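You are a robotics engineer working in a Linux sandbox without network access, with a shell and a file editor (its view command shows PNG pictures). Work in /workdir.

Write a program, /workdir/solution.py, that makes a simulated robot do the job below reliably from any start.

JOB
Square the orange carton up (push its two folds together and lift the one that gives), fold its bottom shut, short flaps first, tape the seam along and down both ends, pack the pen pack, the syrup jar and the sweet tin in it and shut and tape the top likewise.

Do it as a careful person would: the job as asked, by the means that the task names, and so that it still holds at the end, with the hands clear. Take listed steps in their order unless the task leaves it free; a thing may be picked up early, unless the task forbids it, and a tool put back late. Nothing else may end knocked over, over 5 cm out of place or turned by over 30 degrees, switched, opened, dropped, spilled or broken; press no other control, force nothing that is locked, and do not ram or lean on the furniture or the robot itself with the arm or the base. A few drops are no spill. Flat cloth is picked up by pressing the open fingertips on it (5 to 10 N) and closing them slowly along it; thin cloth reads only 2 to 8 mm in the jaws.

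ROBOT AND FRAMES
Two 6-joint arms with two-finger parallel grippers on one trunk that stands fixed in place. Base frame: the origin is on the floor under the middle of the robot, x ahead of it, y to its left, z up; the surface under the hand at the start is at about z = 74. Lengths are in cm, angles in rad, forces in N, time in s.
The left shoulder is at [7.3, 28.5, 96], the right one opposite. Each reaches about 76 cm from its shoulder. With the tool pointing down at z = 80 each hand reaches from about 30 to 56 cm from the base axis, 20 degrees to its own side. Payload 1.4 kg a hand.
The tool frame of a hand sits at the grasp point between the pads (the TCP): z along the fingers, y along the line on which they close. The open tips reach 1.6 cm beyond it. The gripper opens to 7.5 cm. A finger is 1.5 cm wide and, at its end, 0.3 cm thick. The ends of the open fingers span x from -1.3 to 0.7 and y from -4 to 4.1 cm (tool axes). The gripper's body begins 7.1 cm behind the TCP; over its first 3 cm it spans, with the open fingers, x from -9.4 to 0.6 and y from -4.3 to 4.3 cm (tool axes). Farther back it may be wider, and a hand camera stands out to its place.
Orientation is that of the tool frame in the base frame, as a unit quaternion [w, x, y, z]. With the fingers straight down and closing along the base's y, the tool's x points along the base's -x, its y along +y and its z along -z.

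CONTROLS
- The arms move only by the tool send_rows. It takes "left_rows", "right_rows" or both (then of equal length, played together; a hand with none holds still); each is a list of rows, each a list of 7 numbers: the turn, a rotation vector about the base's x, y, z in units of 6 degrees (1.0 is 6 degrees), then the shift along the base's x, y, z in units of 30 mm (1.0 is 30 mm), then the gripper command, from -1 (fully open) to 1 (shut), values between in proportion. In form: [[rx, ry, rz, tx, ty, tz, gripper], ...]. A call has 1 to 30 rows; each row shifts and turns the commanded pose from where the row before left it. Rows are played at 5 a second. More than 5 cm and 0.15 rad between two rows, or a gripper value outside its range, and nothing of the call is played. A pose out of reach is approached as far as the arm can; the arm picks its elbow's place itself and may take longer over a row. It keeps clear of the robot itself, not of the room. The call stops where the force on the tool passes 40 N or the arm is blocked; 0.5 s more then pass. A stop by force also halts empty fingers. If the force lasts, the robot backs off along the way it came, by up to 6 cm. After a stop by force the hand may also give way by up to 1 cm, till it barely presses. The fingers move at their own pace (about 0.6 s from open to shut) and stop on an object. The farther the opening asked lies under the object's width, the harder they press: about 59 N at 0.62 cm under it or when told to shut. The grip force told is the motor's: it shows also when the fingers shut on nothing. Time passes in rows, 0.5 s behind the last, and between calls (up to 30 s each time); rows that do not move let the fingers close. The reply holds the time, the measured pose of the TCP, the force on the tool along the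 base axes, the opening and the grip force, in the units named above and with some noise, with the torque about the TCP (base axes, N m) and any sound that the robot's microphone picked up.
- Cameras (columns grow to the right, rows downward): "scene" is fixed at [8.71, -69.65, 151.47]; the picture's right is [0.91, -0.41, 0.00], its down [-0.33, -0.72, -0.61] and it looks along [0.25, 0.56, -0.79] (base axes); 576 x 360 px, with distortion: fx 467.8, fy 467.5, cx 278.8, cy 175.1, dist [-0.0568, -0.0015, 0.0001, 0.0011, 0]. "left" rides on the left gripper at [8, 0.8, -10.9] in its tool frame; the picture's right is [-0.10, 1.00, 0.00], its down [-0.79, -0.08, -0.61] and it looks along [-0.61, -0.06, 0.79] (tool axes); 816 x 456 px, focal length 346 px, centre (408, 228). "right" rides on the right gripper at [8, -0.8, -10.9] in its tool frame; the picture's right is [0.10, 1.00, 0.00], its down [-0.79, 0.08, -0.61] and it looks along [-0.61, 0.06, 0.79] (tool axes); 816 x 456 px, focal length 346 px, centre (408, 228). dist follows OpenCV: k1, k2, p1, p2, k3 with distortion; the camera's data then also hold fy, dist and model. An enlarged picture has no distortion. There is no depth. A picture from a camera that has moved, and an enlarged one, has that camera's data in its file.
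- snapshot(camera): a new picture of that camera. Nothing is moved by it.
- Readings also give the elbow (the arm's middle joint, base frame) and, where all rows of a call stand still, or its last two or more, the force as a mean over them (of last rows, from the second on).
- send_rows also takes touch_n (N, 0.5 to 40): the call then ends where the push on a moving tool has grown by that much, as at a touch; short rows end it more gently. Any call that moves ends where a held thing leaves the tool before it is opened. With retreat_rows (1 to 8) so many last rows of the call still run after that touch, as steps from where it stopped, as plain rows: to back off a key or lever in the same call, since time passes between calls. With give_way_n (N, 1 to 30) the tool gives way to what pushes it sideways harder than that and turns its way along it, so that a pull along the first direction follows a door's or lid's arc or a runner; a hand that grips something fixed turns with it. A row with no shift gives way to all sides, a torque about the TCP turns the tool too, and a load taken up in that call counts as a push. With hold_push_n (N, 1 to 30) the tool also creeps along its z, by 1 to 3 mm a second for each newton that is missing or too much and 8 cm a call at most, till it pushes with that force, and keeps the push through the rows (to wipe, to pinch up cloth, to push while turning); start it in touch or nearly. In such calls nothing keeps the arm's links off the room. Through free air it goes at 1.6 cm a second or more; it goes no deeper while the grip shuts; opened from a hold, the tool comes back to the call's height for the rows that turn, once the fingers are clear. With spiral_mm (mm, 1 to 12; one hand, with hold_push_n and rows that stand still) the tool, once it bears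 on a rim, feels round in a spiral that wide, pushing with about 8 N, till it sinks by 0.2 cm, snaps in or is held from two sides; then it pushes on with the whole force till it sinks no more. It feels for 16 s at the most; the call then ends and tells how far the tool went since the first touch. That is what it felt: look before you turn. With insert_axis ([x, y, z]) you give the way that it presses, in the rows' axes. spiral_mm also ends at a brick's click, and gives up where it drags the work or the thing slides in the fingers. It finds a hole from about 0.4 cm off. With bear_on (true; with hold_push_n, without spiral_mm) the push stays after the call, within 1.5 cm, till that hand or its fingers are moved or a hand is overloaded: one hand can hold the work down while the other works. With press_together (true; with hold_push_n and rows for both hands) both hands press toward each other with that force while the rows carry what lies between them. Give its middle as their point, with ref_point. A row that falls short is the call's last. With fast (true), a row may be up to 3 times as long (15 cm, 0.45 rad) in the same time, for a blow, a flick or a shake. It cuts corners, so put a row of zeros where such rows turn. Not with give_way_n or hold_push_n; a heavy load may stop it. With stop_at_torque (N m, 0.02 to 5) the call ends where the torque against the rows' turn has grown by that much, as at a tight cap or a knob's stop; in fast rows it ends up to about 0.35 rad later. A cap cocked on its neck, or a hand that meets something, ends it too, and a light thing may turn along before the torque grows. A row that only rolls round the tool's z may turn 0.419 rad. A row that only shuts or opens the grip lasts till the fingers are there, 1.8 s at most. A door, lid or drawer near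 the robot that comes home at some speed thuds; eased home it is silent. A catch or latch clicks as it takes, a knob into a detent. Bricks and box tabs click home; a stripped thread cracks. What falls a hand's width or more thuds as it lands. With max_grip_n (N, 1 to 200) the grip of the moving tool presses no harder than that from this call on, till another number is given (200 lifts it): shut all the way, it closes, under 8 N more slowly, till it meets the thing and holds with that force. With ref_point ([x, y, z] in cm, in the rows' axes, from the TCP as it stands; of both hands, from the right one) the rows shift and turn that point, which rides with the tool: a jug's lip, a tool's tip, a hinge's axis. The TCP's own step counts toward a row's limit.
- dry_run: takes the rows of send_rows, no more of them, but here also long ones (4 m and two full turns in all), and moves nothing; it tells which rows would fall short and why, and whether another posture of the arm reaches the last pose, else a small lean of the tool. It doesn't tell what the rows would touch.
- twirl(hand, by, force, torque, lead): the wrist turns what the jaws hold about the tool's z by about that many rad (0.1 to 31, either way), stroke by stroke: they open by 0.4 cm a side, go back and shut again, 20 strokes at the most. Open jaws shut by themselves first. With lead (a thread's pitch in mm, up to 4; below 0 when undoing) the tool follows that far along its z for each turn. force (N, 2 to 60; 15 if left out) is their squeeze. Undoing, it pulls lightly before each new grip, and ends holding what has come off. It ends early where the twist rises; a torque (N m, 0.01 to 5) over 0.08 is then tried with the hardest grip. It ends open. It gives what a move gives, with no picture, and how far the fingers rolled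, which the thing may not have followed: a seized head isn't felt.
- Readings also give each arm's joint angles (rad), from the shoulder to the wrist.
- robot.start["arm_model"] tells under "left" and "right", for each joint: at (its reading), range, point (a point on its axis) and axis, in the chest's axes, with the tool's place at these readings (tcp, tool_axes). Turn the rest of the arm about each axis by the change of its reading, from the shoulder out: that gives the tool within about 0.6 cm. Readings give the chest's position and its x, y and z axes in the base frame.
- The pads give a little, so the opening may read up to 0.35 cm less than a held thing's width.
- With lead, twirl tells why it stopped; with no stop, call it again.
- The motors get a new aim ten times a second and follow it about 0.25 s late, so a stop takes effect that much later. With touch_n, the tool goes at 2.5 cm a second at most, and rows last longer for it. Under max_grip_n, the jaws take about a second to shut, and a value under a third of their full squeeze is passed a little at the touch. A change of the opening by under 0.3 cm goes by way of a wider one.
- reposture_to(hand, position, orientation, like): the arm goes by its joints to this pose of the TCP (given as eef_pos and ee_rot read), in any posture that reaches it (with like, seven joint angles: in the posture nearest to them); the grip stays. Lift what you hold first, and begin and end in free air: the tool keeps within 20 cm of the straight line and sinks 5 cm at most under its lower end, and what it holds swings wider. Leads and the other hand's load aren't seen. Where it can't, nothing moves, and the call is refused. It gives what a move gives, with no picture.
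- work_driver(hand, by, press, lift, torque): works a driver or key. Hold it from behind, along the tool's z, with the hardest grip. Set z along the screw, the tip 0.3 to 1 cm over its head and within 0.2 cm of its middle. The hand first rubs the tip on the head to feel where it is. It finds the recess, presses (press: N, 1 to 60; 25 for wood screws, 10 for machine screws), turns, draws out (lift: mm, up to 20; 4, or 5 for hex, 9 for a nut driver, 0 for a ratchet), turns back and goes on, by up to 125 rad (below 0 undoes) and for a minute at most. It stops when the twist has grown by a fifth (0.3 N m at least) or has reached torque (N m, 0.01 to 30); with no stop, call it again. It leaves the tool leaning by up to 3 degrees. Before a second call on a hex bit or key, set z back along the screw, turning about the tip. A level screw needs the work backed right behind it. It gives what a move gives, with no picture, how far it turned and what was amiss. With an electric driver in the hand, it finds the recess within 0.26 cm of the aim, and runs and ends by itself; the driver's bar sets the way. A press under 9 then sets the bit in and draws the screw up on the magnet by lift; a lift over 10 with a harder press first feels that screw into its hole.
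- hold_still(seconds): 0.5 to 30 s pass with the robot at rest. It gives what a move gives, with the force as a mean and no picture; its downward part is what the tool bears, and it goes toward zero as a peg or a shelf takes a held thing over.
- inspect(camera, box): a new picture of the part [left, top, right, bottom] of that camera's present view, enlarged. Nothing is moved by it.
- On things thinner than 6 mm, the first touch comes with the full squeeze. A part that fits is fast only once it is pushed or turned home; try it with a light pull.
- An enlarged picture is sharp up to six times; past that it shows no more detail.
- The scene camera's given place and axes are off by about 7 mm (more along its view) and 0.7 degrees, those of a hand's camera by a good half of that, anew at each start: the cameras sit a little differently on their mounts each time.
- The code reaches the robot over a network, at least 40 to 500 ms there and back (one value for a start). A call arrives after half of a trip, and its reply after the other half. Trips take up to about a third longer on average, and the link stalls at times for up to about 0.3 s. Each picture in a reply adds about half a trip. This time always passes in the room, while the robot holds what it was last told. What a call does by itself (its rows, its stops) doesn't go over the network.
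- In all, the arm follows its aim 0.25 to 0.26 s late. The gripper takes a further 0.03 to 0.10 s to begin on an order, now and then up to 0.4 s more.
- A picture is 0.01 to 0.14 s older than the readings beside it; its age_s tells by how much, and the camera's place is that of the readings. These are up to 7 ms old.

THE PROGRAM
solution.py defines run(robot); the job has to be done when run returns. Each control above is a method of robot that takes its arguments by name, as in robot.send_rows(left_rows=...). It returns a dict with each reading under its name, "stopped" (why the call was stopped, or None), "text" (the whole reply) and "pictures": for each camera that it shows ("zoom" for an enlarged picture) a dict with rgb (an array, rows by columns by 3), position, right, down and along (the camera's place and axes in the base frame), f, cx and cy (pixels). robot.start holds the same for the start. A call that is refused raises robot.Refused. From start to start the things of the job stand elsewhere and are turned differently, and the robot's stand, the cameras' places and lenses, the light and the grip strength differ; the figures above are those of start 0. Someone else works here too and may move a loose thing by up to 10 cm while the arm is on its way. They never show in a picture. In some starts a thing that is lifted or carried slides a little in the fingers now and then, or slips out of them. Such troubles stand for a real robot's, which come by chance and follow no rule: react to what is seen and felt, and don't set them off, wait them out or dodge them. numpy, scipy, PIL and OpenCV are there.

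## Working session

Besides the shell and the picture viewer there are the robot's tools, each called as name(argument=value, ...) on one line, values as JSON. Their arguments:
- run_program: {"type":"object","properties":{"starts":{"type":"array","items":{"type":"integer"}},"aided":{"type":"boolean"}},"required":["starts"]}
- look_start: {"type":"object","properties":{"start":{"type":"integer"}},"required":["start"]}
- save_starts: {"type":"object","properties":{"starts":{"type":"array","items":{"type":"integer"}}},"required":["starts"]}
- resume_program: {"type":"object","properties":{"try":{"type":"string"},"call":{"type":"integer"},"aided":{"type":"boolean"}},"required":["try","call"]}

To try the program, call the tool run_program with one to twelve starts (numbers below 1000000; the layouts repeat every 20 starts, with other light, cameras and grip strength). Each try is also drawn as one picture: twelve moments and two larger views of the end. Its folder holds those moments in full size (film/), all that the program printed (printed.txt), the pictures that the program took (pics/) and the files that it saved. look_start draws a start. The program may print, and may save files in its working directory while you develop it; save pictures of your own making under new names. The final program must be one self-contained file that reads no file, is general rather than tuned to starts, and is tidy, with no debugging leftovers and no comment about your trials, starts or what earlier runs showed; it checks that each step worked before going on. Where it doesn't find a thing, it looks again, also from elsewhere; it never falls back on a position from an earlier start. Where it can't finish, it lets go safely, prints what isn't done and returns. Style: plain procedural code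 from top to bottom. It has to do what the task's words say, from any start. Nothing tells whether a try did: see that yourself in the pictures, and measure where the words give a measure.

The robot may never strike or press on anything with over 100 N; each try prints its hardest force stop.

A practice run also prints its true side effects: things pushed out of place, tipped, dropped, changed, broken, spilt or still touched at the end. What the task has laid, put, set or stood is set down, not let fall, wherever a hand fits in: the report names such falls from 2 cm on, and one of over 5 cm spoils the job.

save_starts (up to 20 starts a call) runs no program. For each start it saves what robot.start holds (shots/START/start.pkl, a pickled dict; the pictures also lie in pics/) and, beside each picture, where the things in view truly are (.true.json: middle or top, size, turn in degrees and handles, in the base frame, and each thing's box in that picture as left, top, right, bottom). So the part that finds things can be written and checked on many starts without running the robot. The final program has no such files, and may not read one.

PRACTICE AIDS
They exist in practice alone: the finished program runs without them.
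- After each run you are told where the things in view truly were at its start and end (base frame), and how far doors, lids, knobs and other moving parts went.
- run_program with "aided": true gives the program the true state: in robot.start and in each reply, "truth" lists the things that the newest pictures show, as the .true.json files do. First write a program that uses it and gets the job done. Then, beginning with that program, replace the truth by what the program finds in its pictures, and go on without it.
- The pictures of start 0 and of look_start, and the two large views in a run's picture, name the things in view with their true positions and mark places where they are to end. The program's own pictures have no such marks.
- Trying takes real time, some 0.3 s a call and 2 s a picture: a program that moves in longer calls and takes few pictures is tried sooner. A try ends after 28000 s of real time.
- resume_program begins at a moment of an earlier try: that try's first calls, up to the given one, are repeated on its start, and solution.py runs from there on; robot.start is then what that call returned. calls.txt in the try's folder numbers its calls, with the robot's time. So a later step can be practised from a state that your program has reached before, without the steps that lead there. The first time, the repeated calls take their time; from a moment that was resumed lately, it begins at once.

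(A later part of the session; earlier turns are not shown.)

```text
truly, at the end (base frame, cm): orange carton middle [44.0, 9.3, 79.7], turned -29.0 degrees; orange carton left top flap middle [34.3, 5.9, 84.8], turned to 91.3 degrees (shut 90.0, open 0.0); orange carton left wall middle [31.0, 7.8, 79.7], turned to 89.1 degrees (shut 90.0, open 0.0); orange carton back top flap middle [38.5, -0.9, 85.3], turned to 90.2 degrees (shut 90.0, open 0.0); orange carton front top flap middle [42.1, 5.9, 85.3], turned to 90.4 degrees (shut 90.0, open 0.0); orange carton back wall middle [36.6, -4.2, 79.7], turned to 90.9 degrees (shut 90.0, open 0.0); orange carton right top flap middle [46.2, -0.9, 84.8], turned to 91.6 degrees (shut 90.0, open 0.0); orange carton right wall middle [49.6, -2.7, 79.7], turned to 89.1 degrees (shut 90.0, open 0.0)
truly, parts that move: orange carton left wall turns from 90 (shut) to 0 (open) degrees: 2 at the start, 2 to 135 on the way, 89.1 at the end; orange carton front bottom flap turns from 90 (shut) to 0 (open) degrees: 0 at the start, -7.8 to 90.5 on the way, 90 at the end; orange carton left bottom flap turns from 90 (shut) to 0 (open) degrees: 0 at the start, -2.9 to 172 on the way, 89.7 at the end; orange carton back wall turns from 90 (shut) to 0 (open) degrees: 178 at the start, 45 to 178 on the way, 90.9 at the end; orange carton back bottom flap turns from 90 (shut) to 0 (open) degrees: 0 at the start, -5.8 to 90.5 on the way, 90 at the end; orange carton left top flap turns from 90 (shut) to 0 (open) degrees: 0 at the start, -2.6 to 172 on the way, 91.3 at the end; orange carton front top flap turns from 90 (shut) to 0 (open) degrees: 0 at the start, -7 to 90.4 on the way, 90.4 at the end; orange carton back top flap turns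 from 90 (shut) to 0 (open) degrees: 0 at the start, -1.7 to 90.4 on the way, 90.2 at the end

start 133: the program ran to its end; ended at 894 s after 499 calls; force stops 0; side effects: none; picture: runs/100_start133/film.png
truly, at the start (base frame, cm): orange carton middle [31.0, -22.0, 74.2], turned -111.0 degrees; pen pack middle [38.6, 19.8, 75.1], turned 7.0 degrees; orange carton inside top [26.4, -20.3, 81.8], turned -111.0 degrees; syrup jar middle [20.5, 9.9, 75.9], turned -8.0 degrees; sweet tin middle [32.1, 3.2, 75.4], turned -7.0 degrees; orange carton left wall middle [32.1, -19.2, 74.8], turned to 2.0 degrees (shut 90.0, open 0.0); orange carton back wall middle [25.6, -36.0, 75.1], turned to 178.0 degrees (shut 90.0, open 0.0); orange carton left top flap middle [40.5, -22.5, 74.8], turned to 0.0 degrees (shut 90.0, open 0.0); orange carton front top flap middle [39.8, -25.4, 74.2], turned to 0.0 degrees (shut 90.0, open 0.0); orange carton left bottom flap middle [23.7, -16.0, 74.8], turned to 0.0 degrees (shut 90.0, open 0.0); orange carton front bottom flap middle [22.3, -18.7, 74.2], turned to 0.0 degrees (shut 90.0, open 0.0); orange carton back top flap middle [34.4, -39.4, 75.1], turned to 0.0 degrees (shut 90.0, open 0.0); orange carton back bottom flap middle [16.9, -32.6, 75.1], turned to 0.0 degrees (shut 90.0, open 0.0); orange carton right wall middle [24.5, -38.8, 74.4], turned to 2.0 degrees (shut 90.0, open 0.0); orange carton right top flap middle [32.9, -42.1, 74.4], turned to -0.0 degrees (shut 90.0, open 0.0); orange carton right bottom flap middle [16.1, -35.6, 74.4], turned to -0.0 degrees (shut 90.0, open 0.0)
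truly, at the end (base frame, cm): orange carton middle [44.4, 9.3, 79.7], turned -29.0 degrees; orange carton left top flap middle [34.8, 5.9, 84.7], turned to 92.5 degrees (shut 90.0, open 0.0); orange carton left wall middle [31.4, 7.6, 79.7], turned to 89.3 degrees (shut 90.0, open 0.0); orange carton front top flap middle [42.6, 6.0, 85.3], turned to 90.4 degrees (shut 90.0, open 0.0); orange carton back top flap middle [39.0, -0.9, 85.3], turned to 90.4 degrees (shut 90.0, open 0.0); orange carton back wall middle [37.2, -4.3, 79.7], turned to 90.7 degrees (shut 90.0, open 0.0); orange carton right top flap middle [46.8, -0.8, 84.7], turned to 93.3 degrees (shut 90.0, open 0.0); orange carton right wall middle [50.2, -2.6, 79.7], turned to 89.3 degrees (shut 90.0, open 0.0)
truly, parts that move: orange carton left wall turns from 90 (shut) to 0 (open) degrees: 2 at the start, 2 to 135 on the way, 89.3 at the end; orange carton back wall turns from 90 (shut) to 0 (open) degrees: 178 at the start, 45 to 178 on the way, 90.7 at the end; orange carton left top flap turns from 90 (shut) to 0 (open) degrees: 0 at the start, -2 to 172 on the way, 92.5 at the end; orange carton front top flap turns from 90 (shut) to 0 (open) degrees: 0 at the start, -7 to 90.5 on the way, 90.4 at the end; orange carton left bottom flap turns from 90 (shut) to 0 (open) degrees: 0 at the start, -0.9 to 172 on the way, 89.7 at the end; orange carton front bottom flap turns from 90 (shut) to 0 (open) degrees: 0 at the start, -7.7 to 90.5 on the way, 90 at the end; orange carton back top flap turns from 90 (shut) to 0 (open) degrees: 0 at the start, -0.8 to 90.5 on the way, 90.4 at the end; orange carton back bottom flap turns from 90 (shut) to 0 (open) degrees: 0 at the start, 0 to 90.5 on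 the way, 90 at the end

start 134: the program ran to its end; ended at 982 s after 508 calls; force stops 0; side effects: none; picture: runs/100_start134/film.png
truly, at the start (base frame, cm): orange carton middle [36.0, -16.6, 74.2], turned -67.0 degrees; pen pack middle [28.6, 19.0, 75.1], turned -68.0 degrees; orange carton inside top [31.4, -18.5, 81.8], turned -67.0 degrees; syrup jar middle [30.8, 4.4, 75.9], turned -83.0 degrees; sweet tin middle [38.6, 5.8, 75.4], turned -115.0 degrees; orange carton left wall middle [34.8, -13.9, 74.8], turned to 2.0 degrees (shut 90.0, open 0.0); orange carton left bottom flap middle [26.5, -17.3, 74.8], turned to 0.0 degrees (shut 90.0, open 0.0); orange carton front bottom flap middle [27.3, -20.2, 74.2], turned to 0.0 degrees (shut 90.0, open 0.0); orange carton back bottom flap middle [33.1, -34.1, 75.1], turned to 0.0 degrees (shut 90.0, open 0.0); orange carton back wall middle [41.7, -30.5, 75.1], turned to 178.0 degrees (shut 90.0, open 0.0); orange carton left top flap middle [43.1, -10.4, 74.8], turned to 0.0 degrees (shut 90.0, open 0.0); orange carton right bottom flap middle [34.6, -36.7, 74.4], turned to -0.0 degrees (shut 90.0, open 0.0); orange carton right wall middle [42.9, -33.3, 74.4], turned to 2.0 degrees (shut 90.0, open 0.0); orange carton front top flap middle [44.7, -13.0, 74.2], turned to 0.0 degrees (shut 90.0, open 0.0); orange carton back top flap middle [50.4, -26.9, 75.1], turned to 0.0 degrees (shut 90.0, open 0.0); orange carton right top flap middle [51.2, -29.8, 74.4], turned to -0.0 degrees (shut 90.0, open 0.0)
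truly, at the end (base frame, cm): orange carton middle [43.8, 8.9, 79.7], turned -31.0 degrees; orange carton left top flap middle [34.3, 5.8, 84.8], turned to 91.1 degrees (shut 90.0, open 0.0); orange carton left wall middle [30.9, 7.7, 79.7], turned to 87.5 degrees (shut 90.0, open 0.0); orange carton back top flap middle [38.4, -1.3, 85.3], turned to 90.3 degrees (shut 90.0, open 0.0); orange carton front top flap middle [41.8, 5.6, 85.3], turned to 90.3 degrees (shut 90.0, open 0.0); orange carton back wall middle [36.4, -4.6, 79.7], turned to 92.5 degrees (shut 90.0, open 0.0); orange carton right top flap middle [45.9, -1.5, 84.6], turned to 94.1 degrees (shut 90.0, open 0.0); orange carton right wall middle [49.2, -3.3, 79.7], turned to 87.5 degrees (shut 90.0, open 0.0)
truly, parts that move: orange carton left wall turns from 90 (shut) to 0 (open) degrees: 2 at the start, 2 to 135 on the way, 87.5 at the end; orange carton left bottom flap turns from 90 (shut) to 0 (open) degrees: 0 at the start, -1.9 to 172 on the way, 89.7 at the end; orange carton front bottom flap turns from 90 (shut) to 0 (open) degrees: 0 at the start, -7.9 to 90.4 on the way, 90.1 at the end; orange carton back bottom flap turns from 90 (shut) to 0 (open) degrees: 0 at the start, -1.7 to 90.4 on the way, 90 at the end; orange carton back wall turns from 90 (shut) to 0 (open) degrees: 178 at the start, 45 to 178 on the way, 92.5 at the end; orange carton left top flap turns from 90 (shut) to 0 (open) degrees: 0 at the start, -1.5 to 172 on the way, 91.1 at the end; orange carton right bottom flap turns from 90 (shut) to 0 (open) degrees: -0 at the start, -0 to 172 on the way, 89.7 at the end; orange carton right wall turns from 90 (shut) to 0 (open) degrees: 2 at the start, 2 to 135 on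 the way, 87.5 at the end

start 135: the program ran to its end; ended at 993 s after 517 calls; force stops 0; side effects: none; picture: runs/100_start135/film.png
truly, at the start (base frame, cm): orange carton middle [34.2, -29.6, 74.2], turned -64.0 degrees; pen pack middle [51.6, -5.0, 75.1], turned -53.0 degrees; orange carton inside top [29.7, -31.8, 81.8], turned -64.0 degrees; syrup jar middle [41.9, 6.8, 75.9], turned -102.0 degrees; sweet tin middle [31.1, -4.8, 75.4], turned 78.0 degrees; orange carton left bottom flap middle [24.8, -30.8, 74.8], turned to 0.0 degrees (shut 90.0, open 0.0); orange carton left wall middle [32.9, -26.9, 74.8], turned to 2.0 degrees (shut 90.0, open 0.0); orange carton front bottom flap middle [25.7, -33.7, 74.2], turned to 0.0 degrees (shut 90.0, open 0.0); orange carton left top flap middle [41.0, -23.0, 74.8], turned to 0.0 degrees (shut 90.0, open 0.0); orange carton front top flap middle [42.6, -25.6, 74.2], turned to 0.0 degrees (shut 90.0, open 0.0); orange carton back bottom flap middle [32.2, -47.2, 75.1], turned to 0.0 degrees (shut 90.0, open 0.0); orange carton back wall middle [40.7, -43.2, 75.1], turned to 178.0 degrees (shut 90.0, open 0.0); orange carton back top flap middle [49.1, -39.1, 75.1], turned to 0.0 degrees (shut 90.0, open 0.0)
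truly, at the end (base frame, cm): orange carton middle [43.4, 8.1, 79.7], turned -28.0 degrees; orange carton left top flap middle [33.9, 4.6, 84.9], turned to 89.9 degrees (shut 90.0, open 0.0); orange carton left wall middle [30.5, 6.3, 79.7], turned to 88.5 degrees (shut 90.0, open 0.0); orange carton back top flap middle [38.3, -2.2, 85.3], turned to 90.2 degrees (shut 90.0, open 0.0); orange carton front top flap middle [41.6, 4.7, 85.3], turned to 90.0 degrees (shut 90.0, open 0.0); orange carton back wall middle [36.5, -5.6, 79.7], turned to 91.5 degrees (shut 90.0, open 0.0); orange carton right top flap middle [46.0, -2.1, 84.7], turned to 92.6 degrees (shut 90.0, open 0.0); orange carton right wall middle [49.4, -3.8, 79.7], turned to 88.5 degrees (shut 90.0, open 0.0)
truly, parts that move: orange carton left bottom flap turns from 90 (shut) to 0 (open) degrees: 0 at the start, -0.8 to 172 on the way, 89.7 at the end; orange carton left wall turns from 90 (shut) to 0 (open) degrees: 2 at the start, 2 to 135 on the way, 88.5 at the end; orange carton front bottom flap turns from 90 (shut) to 0 (open) degrees: 0 at the start, -7.5 to 90.3 on the way, 90 at the end; orange carton left top flap turns from 90 (shut) to 0 (open) degrees: 0 at the start, -1.3 to 172 on the way, 89.9 at the end; orange carton front top flap turns from 90 (shut) to 0 (open) degrees: 0 at the start, -6.9 to 90.3 on the way, 90 at the end; orange carton back bottom flap turns from 90 (shut) to 0 (open) degrees: 0 at the start, -1.3 to 90.4 on the way, 90 at the end; orange carton back wall turns from 90 (shut) to 0 (open) degrees: 178 at the start, 45 to 178 on the way, 91.5 at the end; orange carton back top flap turns from 90 (shut) to 0 (open) degrees: 0 at the start, 0 to 90.4 on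 the way, 90.2 at the end

start 138: the program ran to its end; ended at 552 s after 326 calls; force stops 0; side effects: none; picture: runs/100_start138/film.png
truly, at the start (base frame, cm): orange carton middle [33.8, -3.1, 74.2], turned -76.0 degrees; pen pack middle [52.5, 2.1, 75.1], turned -57.0 degrees; orange carton inside top [29.0, -4.3, 81.8], turned -76.0 degrees; syrup jar middle [55.7, 31.8, 75.9], turned -92.0 degrees; sweet tin middle [44.6, 18.7, 75.4], turned 117.0 degrees; orange carton back wall middle [37.5, -17.7, 75.1], turned to 178.0 degrees (shut 90.0, open 0.0); orange carton back bottom flap middle [28.4, -20.0, 75.1], turned to 0.0 degrees (shut 90.0, open 0.0); orange carton front bottom flap middle [24.7, -5.4, 74.2], turned to 0.0 degrees (shut 90.0, open 0.0); orange carton left wall middle [33.1, -0.2, 74.8], turned to 2.0 degrees (shut 90.0, open 0.0); orange carton left bottom flap middle [24.3, -2.4, 74.8], turned to 0.0 degrees (shut 90.0, open 0.0); orange carton right wall middle [38.2, -20.6, 74.4], turned to 2.0 degrees (shut 90.0, open 0.0); orange carton right bottom flap middle [29.5, -22.8, 74.4], turned to -0.0 degrees (shut 90.0, open 0.0); orange carton back top flap middle [46.6, -15.4, 75.1], turned to 0.0 degrees (shut 90.0, open 0.0); orange carton front top flap middle [42.9, -0.8, 74.2], turned to 0.0 degrees (shut 90.0, open 0.0); orange carton left top flap middle [41.8, 2.0, 74.8], turned to 0.0 degrees (shut 90.0, open 0.0); orange carton right top flap middle [46.9, -18.4, 74.4], turned to -0.0 degrees (shut 90.0, open 0.0)
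truly, at the end (base frame, cm): orange carton middle [44.2, 14.9, 87.1], turned 127.0 degrees; orange carton inside top [38.1, 10.3, 92.1], turned 127.0 degrees; syrup jar middle [55.7, 31.8, 75.9], turned -92.0 degrees; sweet tin middle [45.4, 19.4, 75.4], turned 119.0 degrees; orange carton right bottom flap middle [33.6, 15.9, 92.2], turned to 91.5 degrees (shut 90.0, open 0.0); orange carton right wall middle [31.4, 19.1, 87.1], turned to 87.4 degrees (shut 90.0, open 0.0); orange carton back bottom flap middle [34.0, 8.0, 95.0], turned to 53.3 degrees (shut 90.0, open 0.0); orange carton front bottom flap middle [41.7, 13.1, 95.0], turned to 53.3 degrees (shut 90.0, open 0.0); orange carton back wall middle [31.5, 6.2, 87.1], turned to 92.6 degrees (shut 90.0, open 0.0); orange carton left bottom flap middle [42.1, 5.2, 92.1], turned to 93.3 degrees (shut 90.0, open 0.0); orange carton right top flap middle [31.4, 19.1, 78.2], turned to 0.1 degrees (shut 90.0, open 0.0); orange carton back top flap middle [31.6, 6.2, 77.8], turned to 1.3 degrees (shut 90.0, open 0.0); orange carton left wall middle [44.3, 2.0, 87.1], turned to 87.4 degrees (shut 90.0, open 0.0); orange carton left top flap middle [44.3, 2.0, 78.2], turned to 0.0 degrees (shut 90.0, open 0.0); red tape gun middle [37.5, -44.5, 76.9], turned 50.0 degrees
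truly, parts that move: orange carton back wall turns from 90 (shut) to 0 (open) degrees: 178 at the start, 45 to 178 on the way, 92.6 at the end; orange carton back bottom flap turns from 90 (shut) to 0 (open) degrees: 0 at the start, -1.9 to 90.5 on the way, 53.3 at the end; orange carton front bottom flap turns from 90 (shut) to 0 (open) degrees: 0 at the start, -7.6 to 90.5 on the way, 53.3 at the end; orange carton left wall turns from 90 (shut) to 0 (open) degrees: 2 at the start, 2 to 135 on the way, 87.4 at the end; orange carton left bottom flap turns from 90 (shut) to 0 (open) degrees: 0 at the start, -1.8 to 172 on the way, 93.3 at the end; orange carton right wall turns from 90 (shut) to 0 (open) degrees: 2 at the start, 2 to 135 on the way, 87.4 at the end; orange carton right bottom flap turns from 90 (shut) to 0 (open) degrees: -0 at the start, -0 to 172 on the way, 91.5 at the end; orange carton back top flap turns from 90 (shut) to 0 (open) degrees: 0 at the start, -2.2 to 3.8 on the way, 1.3 at the end
Trouble while trying to tape the seam: stopped in row 17 (right hand): the held thing left the tool; the commanded pose is now the measured one.
Trouble while trying to stand the carton at the work place: row 9 (row 9: the arm would meet the robot's body; short by 0.5 cm and 0.017 rad).
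Trouble while trying to stand the carton at the work place: row 9 (row 9: the arm would meet the robot's body; short by 0.5 cm and 0.017 rad).
Trouble while trying to stand the carton at the work place: row 9 (row 9: the arm would meet the robot's body; short by 0.3 cm and 0.017 rad).
Trouble while trying to stand the carton at the work place: row 1 (row 1: the arm would meet the robot's body; short by 1.0 cm and 0.0 rad).
Trouble while trying to stand the carton at the work place: row 9 (row 9: the arm would meet the robot's body; short by 0.6 cm and 0.017 rad).
Stopped because several tries to stand the carton at the work place failed. Not done: tape its bottom, lay the tape gun aside, tip it on end, stand it upright, pack the goods, fold its top shut, tape its top, put the tape gun back.

start 139: the program ran to its end; ended at 1028 s after 579 calls; force stops 0; side effects: none; picture: runs/100_start139/film.png
truly, at the start (base frame, cm): pen pack middle [52.9, 9.7, 75.1], turned 44.0 degrees; orange carton inside top [28.9, -26.3, 81.8], turned -70.0 degrees; syrup jar middle [43.1, -7.9, 75.9], turned -151.0 degrees; sweet tin middle [33.7, 2.4, 75.4], turned -41.0 degrees; orange carton left wall middle [32.5, -21.8, 74.8], turned to 2.0 degrees (shut 90.0, open 0.0); orange carton back wall middle [38.6, -38.7, 75.1], turned to 178.0 degrees (shut 90.0, open 0.0); orange carton left bottom flap middle [24.1, -24.8, 74.8], turned to 0.0 degrees (shut 90.0, open 0.0); orange carton front bottom flap middle [24.7, -27.8, 74.2], turned to 0.0 degrees (shut 90.0, open 0.0); orange carton back bottom flap middle [29.7, -41.9, 75.1], turned to 0.0 degrees (shut 90.0, open 0.0); orange carton left top flap middle [41.0, -18.7, 74.8], turned to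 0.0 degrees (shut 90.0, open 0.0); orange carton front top flap middle [42.4, -21.4, 74.2], turned to 0.0 degrees (shut 90.0, open 0.0); orange carton back top flap middle [47.4, -35.6, 75.1], turned to 0.0 degrees (shut 90.0, open 0.0); leaflet middle [71.0, -39.1, 87.3], turned -83.0 degrees; red tape gun middle [40.1, -66.9, 76.9], turned 15.0 degrees
truly, at the end (base frame, cm): orange carton middle [44.3, 9.3, 79.7], turned -30.0 degrees; orange carton left top flap middle [34.7, 6.1, 84.9], turned to 90.2 degrees (shut 90.0, open 0.0); orange carton left wall middle [31.4, 7.9, 79.7], turned to 88.7 degrees (shut 90.0, open 0.0); orange carton back top flap middle [38.8, -0.9, 85.3], turned to 90.3 degrees (shut 90.0, open 0.0); orange carton front top flap middle [42.4, 6.0, 85.3], turned to 90.3 degrees (shut 90.0, open 0.0); orange carton back wall middle [36.9, -4.2, 79.7], turned to 91.3 degrees (shut 90.0, open 0.0); orange carton right top flap middle [46.5, -1.0, 84.8], turned to 91.6 degrees (shut 90.0, open 0.0); orange carton right wall middle [49.8, -2.8, 79.7], turned to 88.7 degrees (shut 90.0, open 0.0)
truly, parts that move: orange carton left wall turns from 90 (shut) to 0 (open) degrees: 2 at the start, 2 to 135 on the way, 88.7 at the end; orange carton back wall turns from 90 (shut) to 0 (open) degrees: 178 at the start, 45 to 178 on the way, 91.3 at the end; orange carton left bottom flap turns from 90 (shut) to 0 (open) degrees: 0 at the start, -2.9 to 167.4 on the way, 89.7 at the end; orange carton front bottom flap turns from 90 (shut) to 0 (open) degrees: 0 at the start, -7.8 to 90.3 on the way, 90 at the end; orange carton back bottom flap turns from 90 (shut) to 0 (open) degrees: 0 at the start, -1.4 to 90.3 on the way, 90 at the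 end; orange carton left top flap turns from 90 (shut) to 0 (open) degrees: 0 at the start, -1.9 to 165.1 on the way, 90.2 at the end; orange carton front top flap turns from 90 (shut) to 0 (open) degrees: 0 at the start, -7.1 to 90.4 on the way, 90.3 at the end; orange carton back top flap turns from 90 (shut) to 0 (open) degrees: 0 at the start, -0.4 to 90.4 on the way, 90.3 at the end
Trouble while trying to move the goods aside: stopped in row 7 (left hand): the held thing left the tool; the commanded pose is now the measured one.
Trouble while trying to fold the flaps: the fingers did not get down behind the near flap.
```

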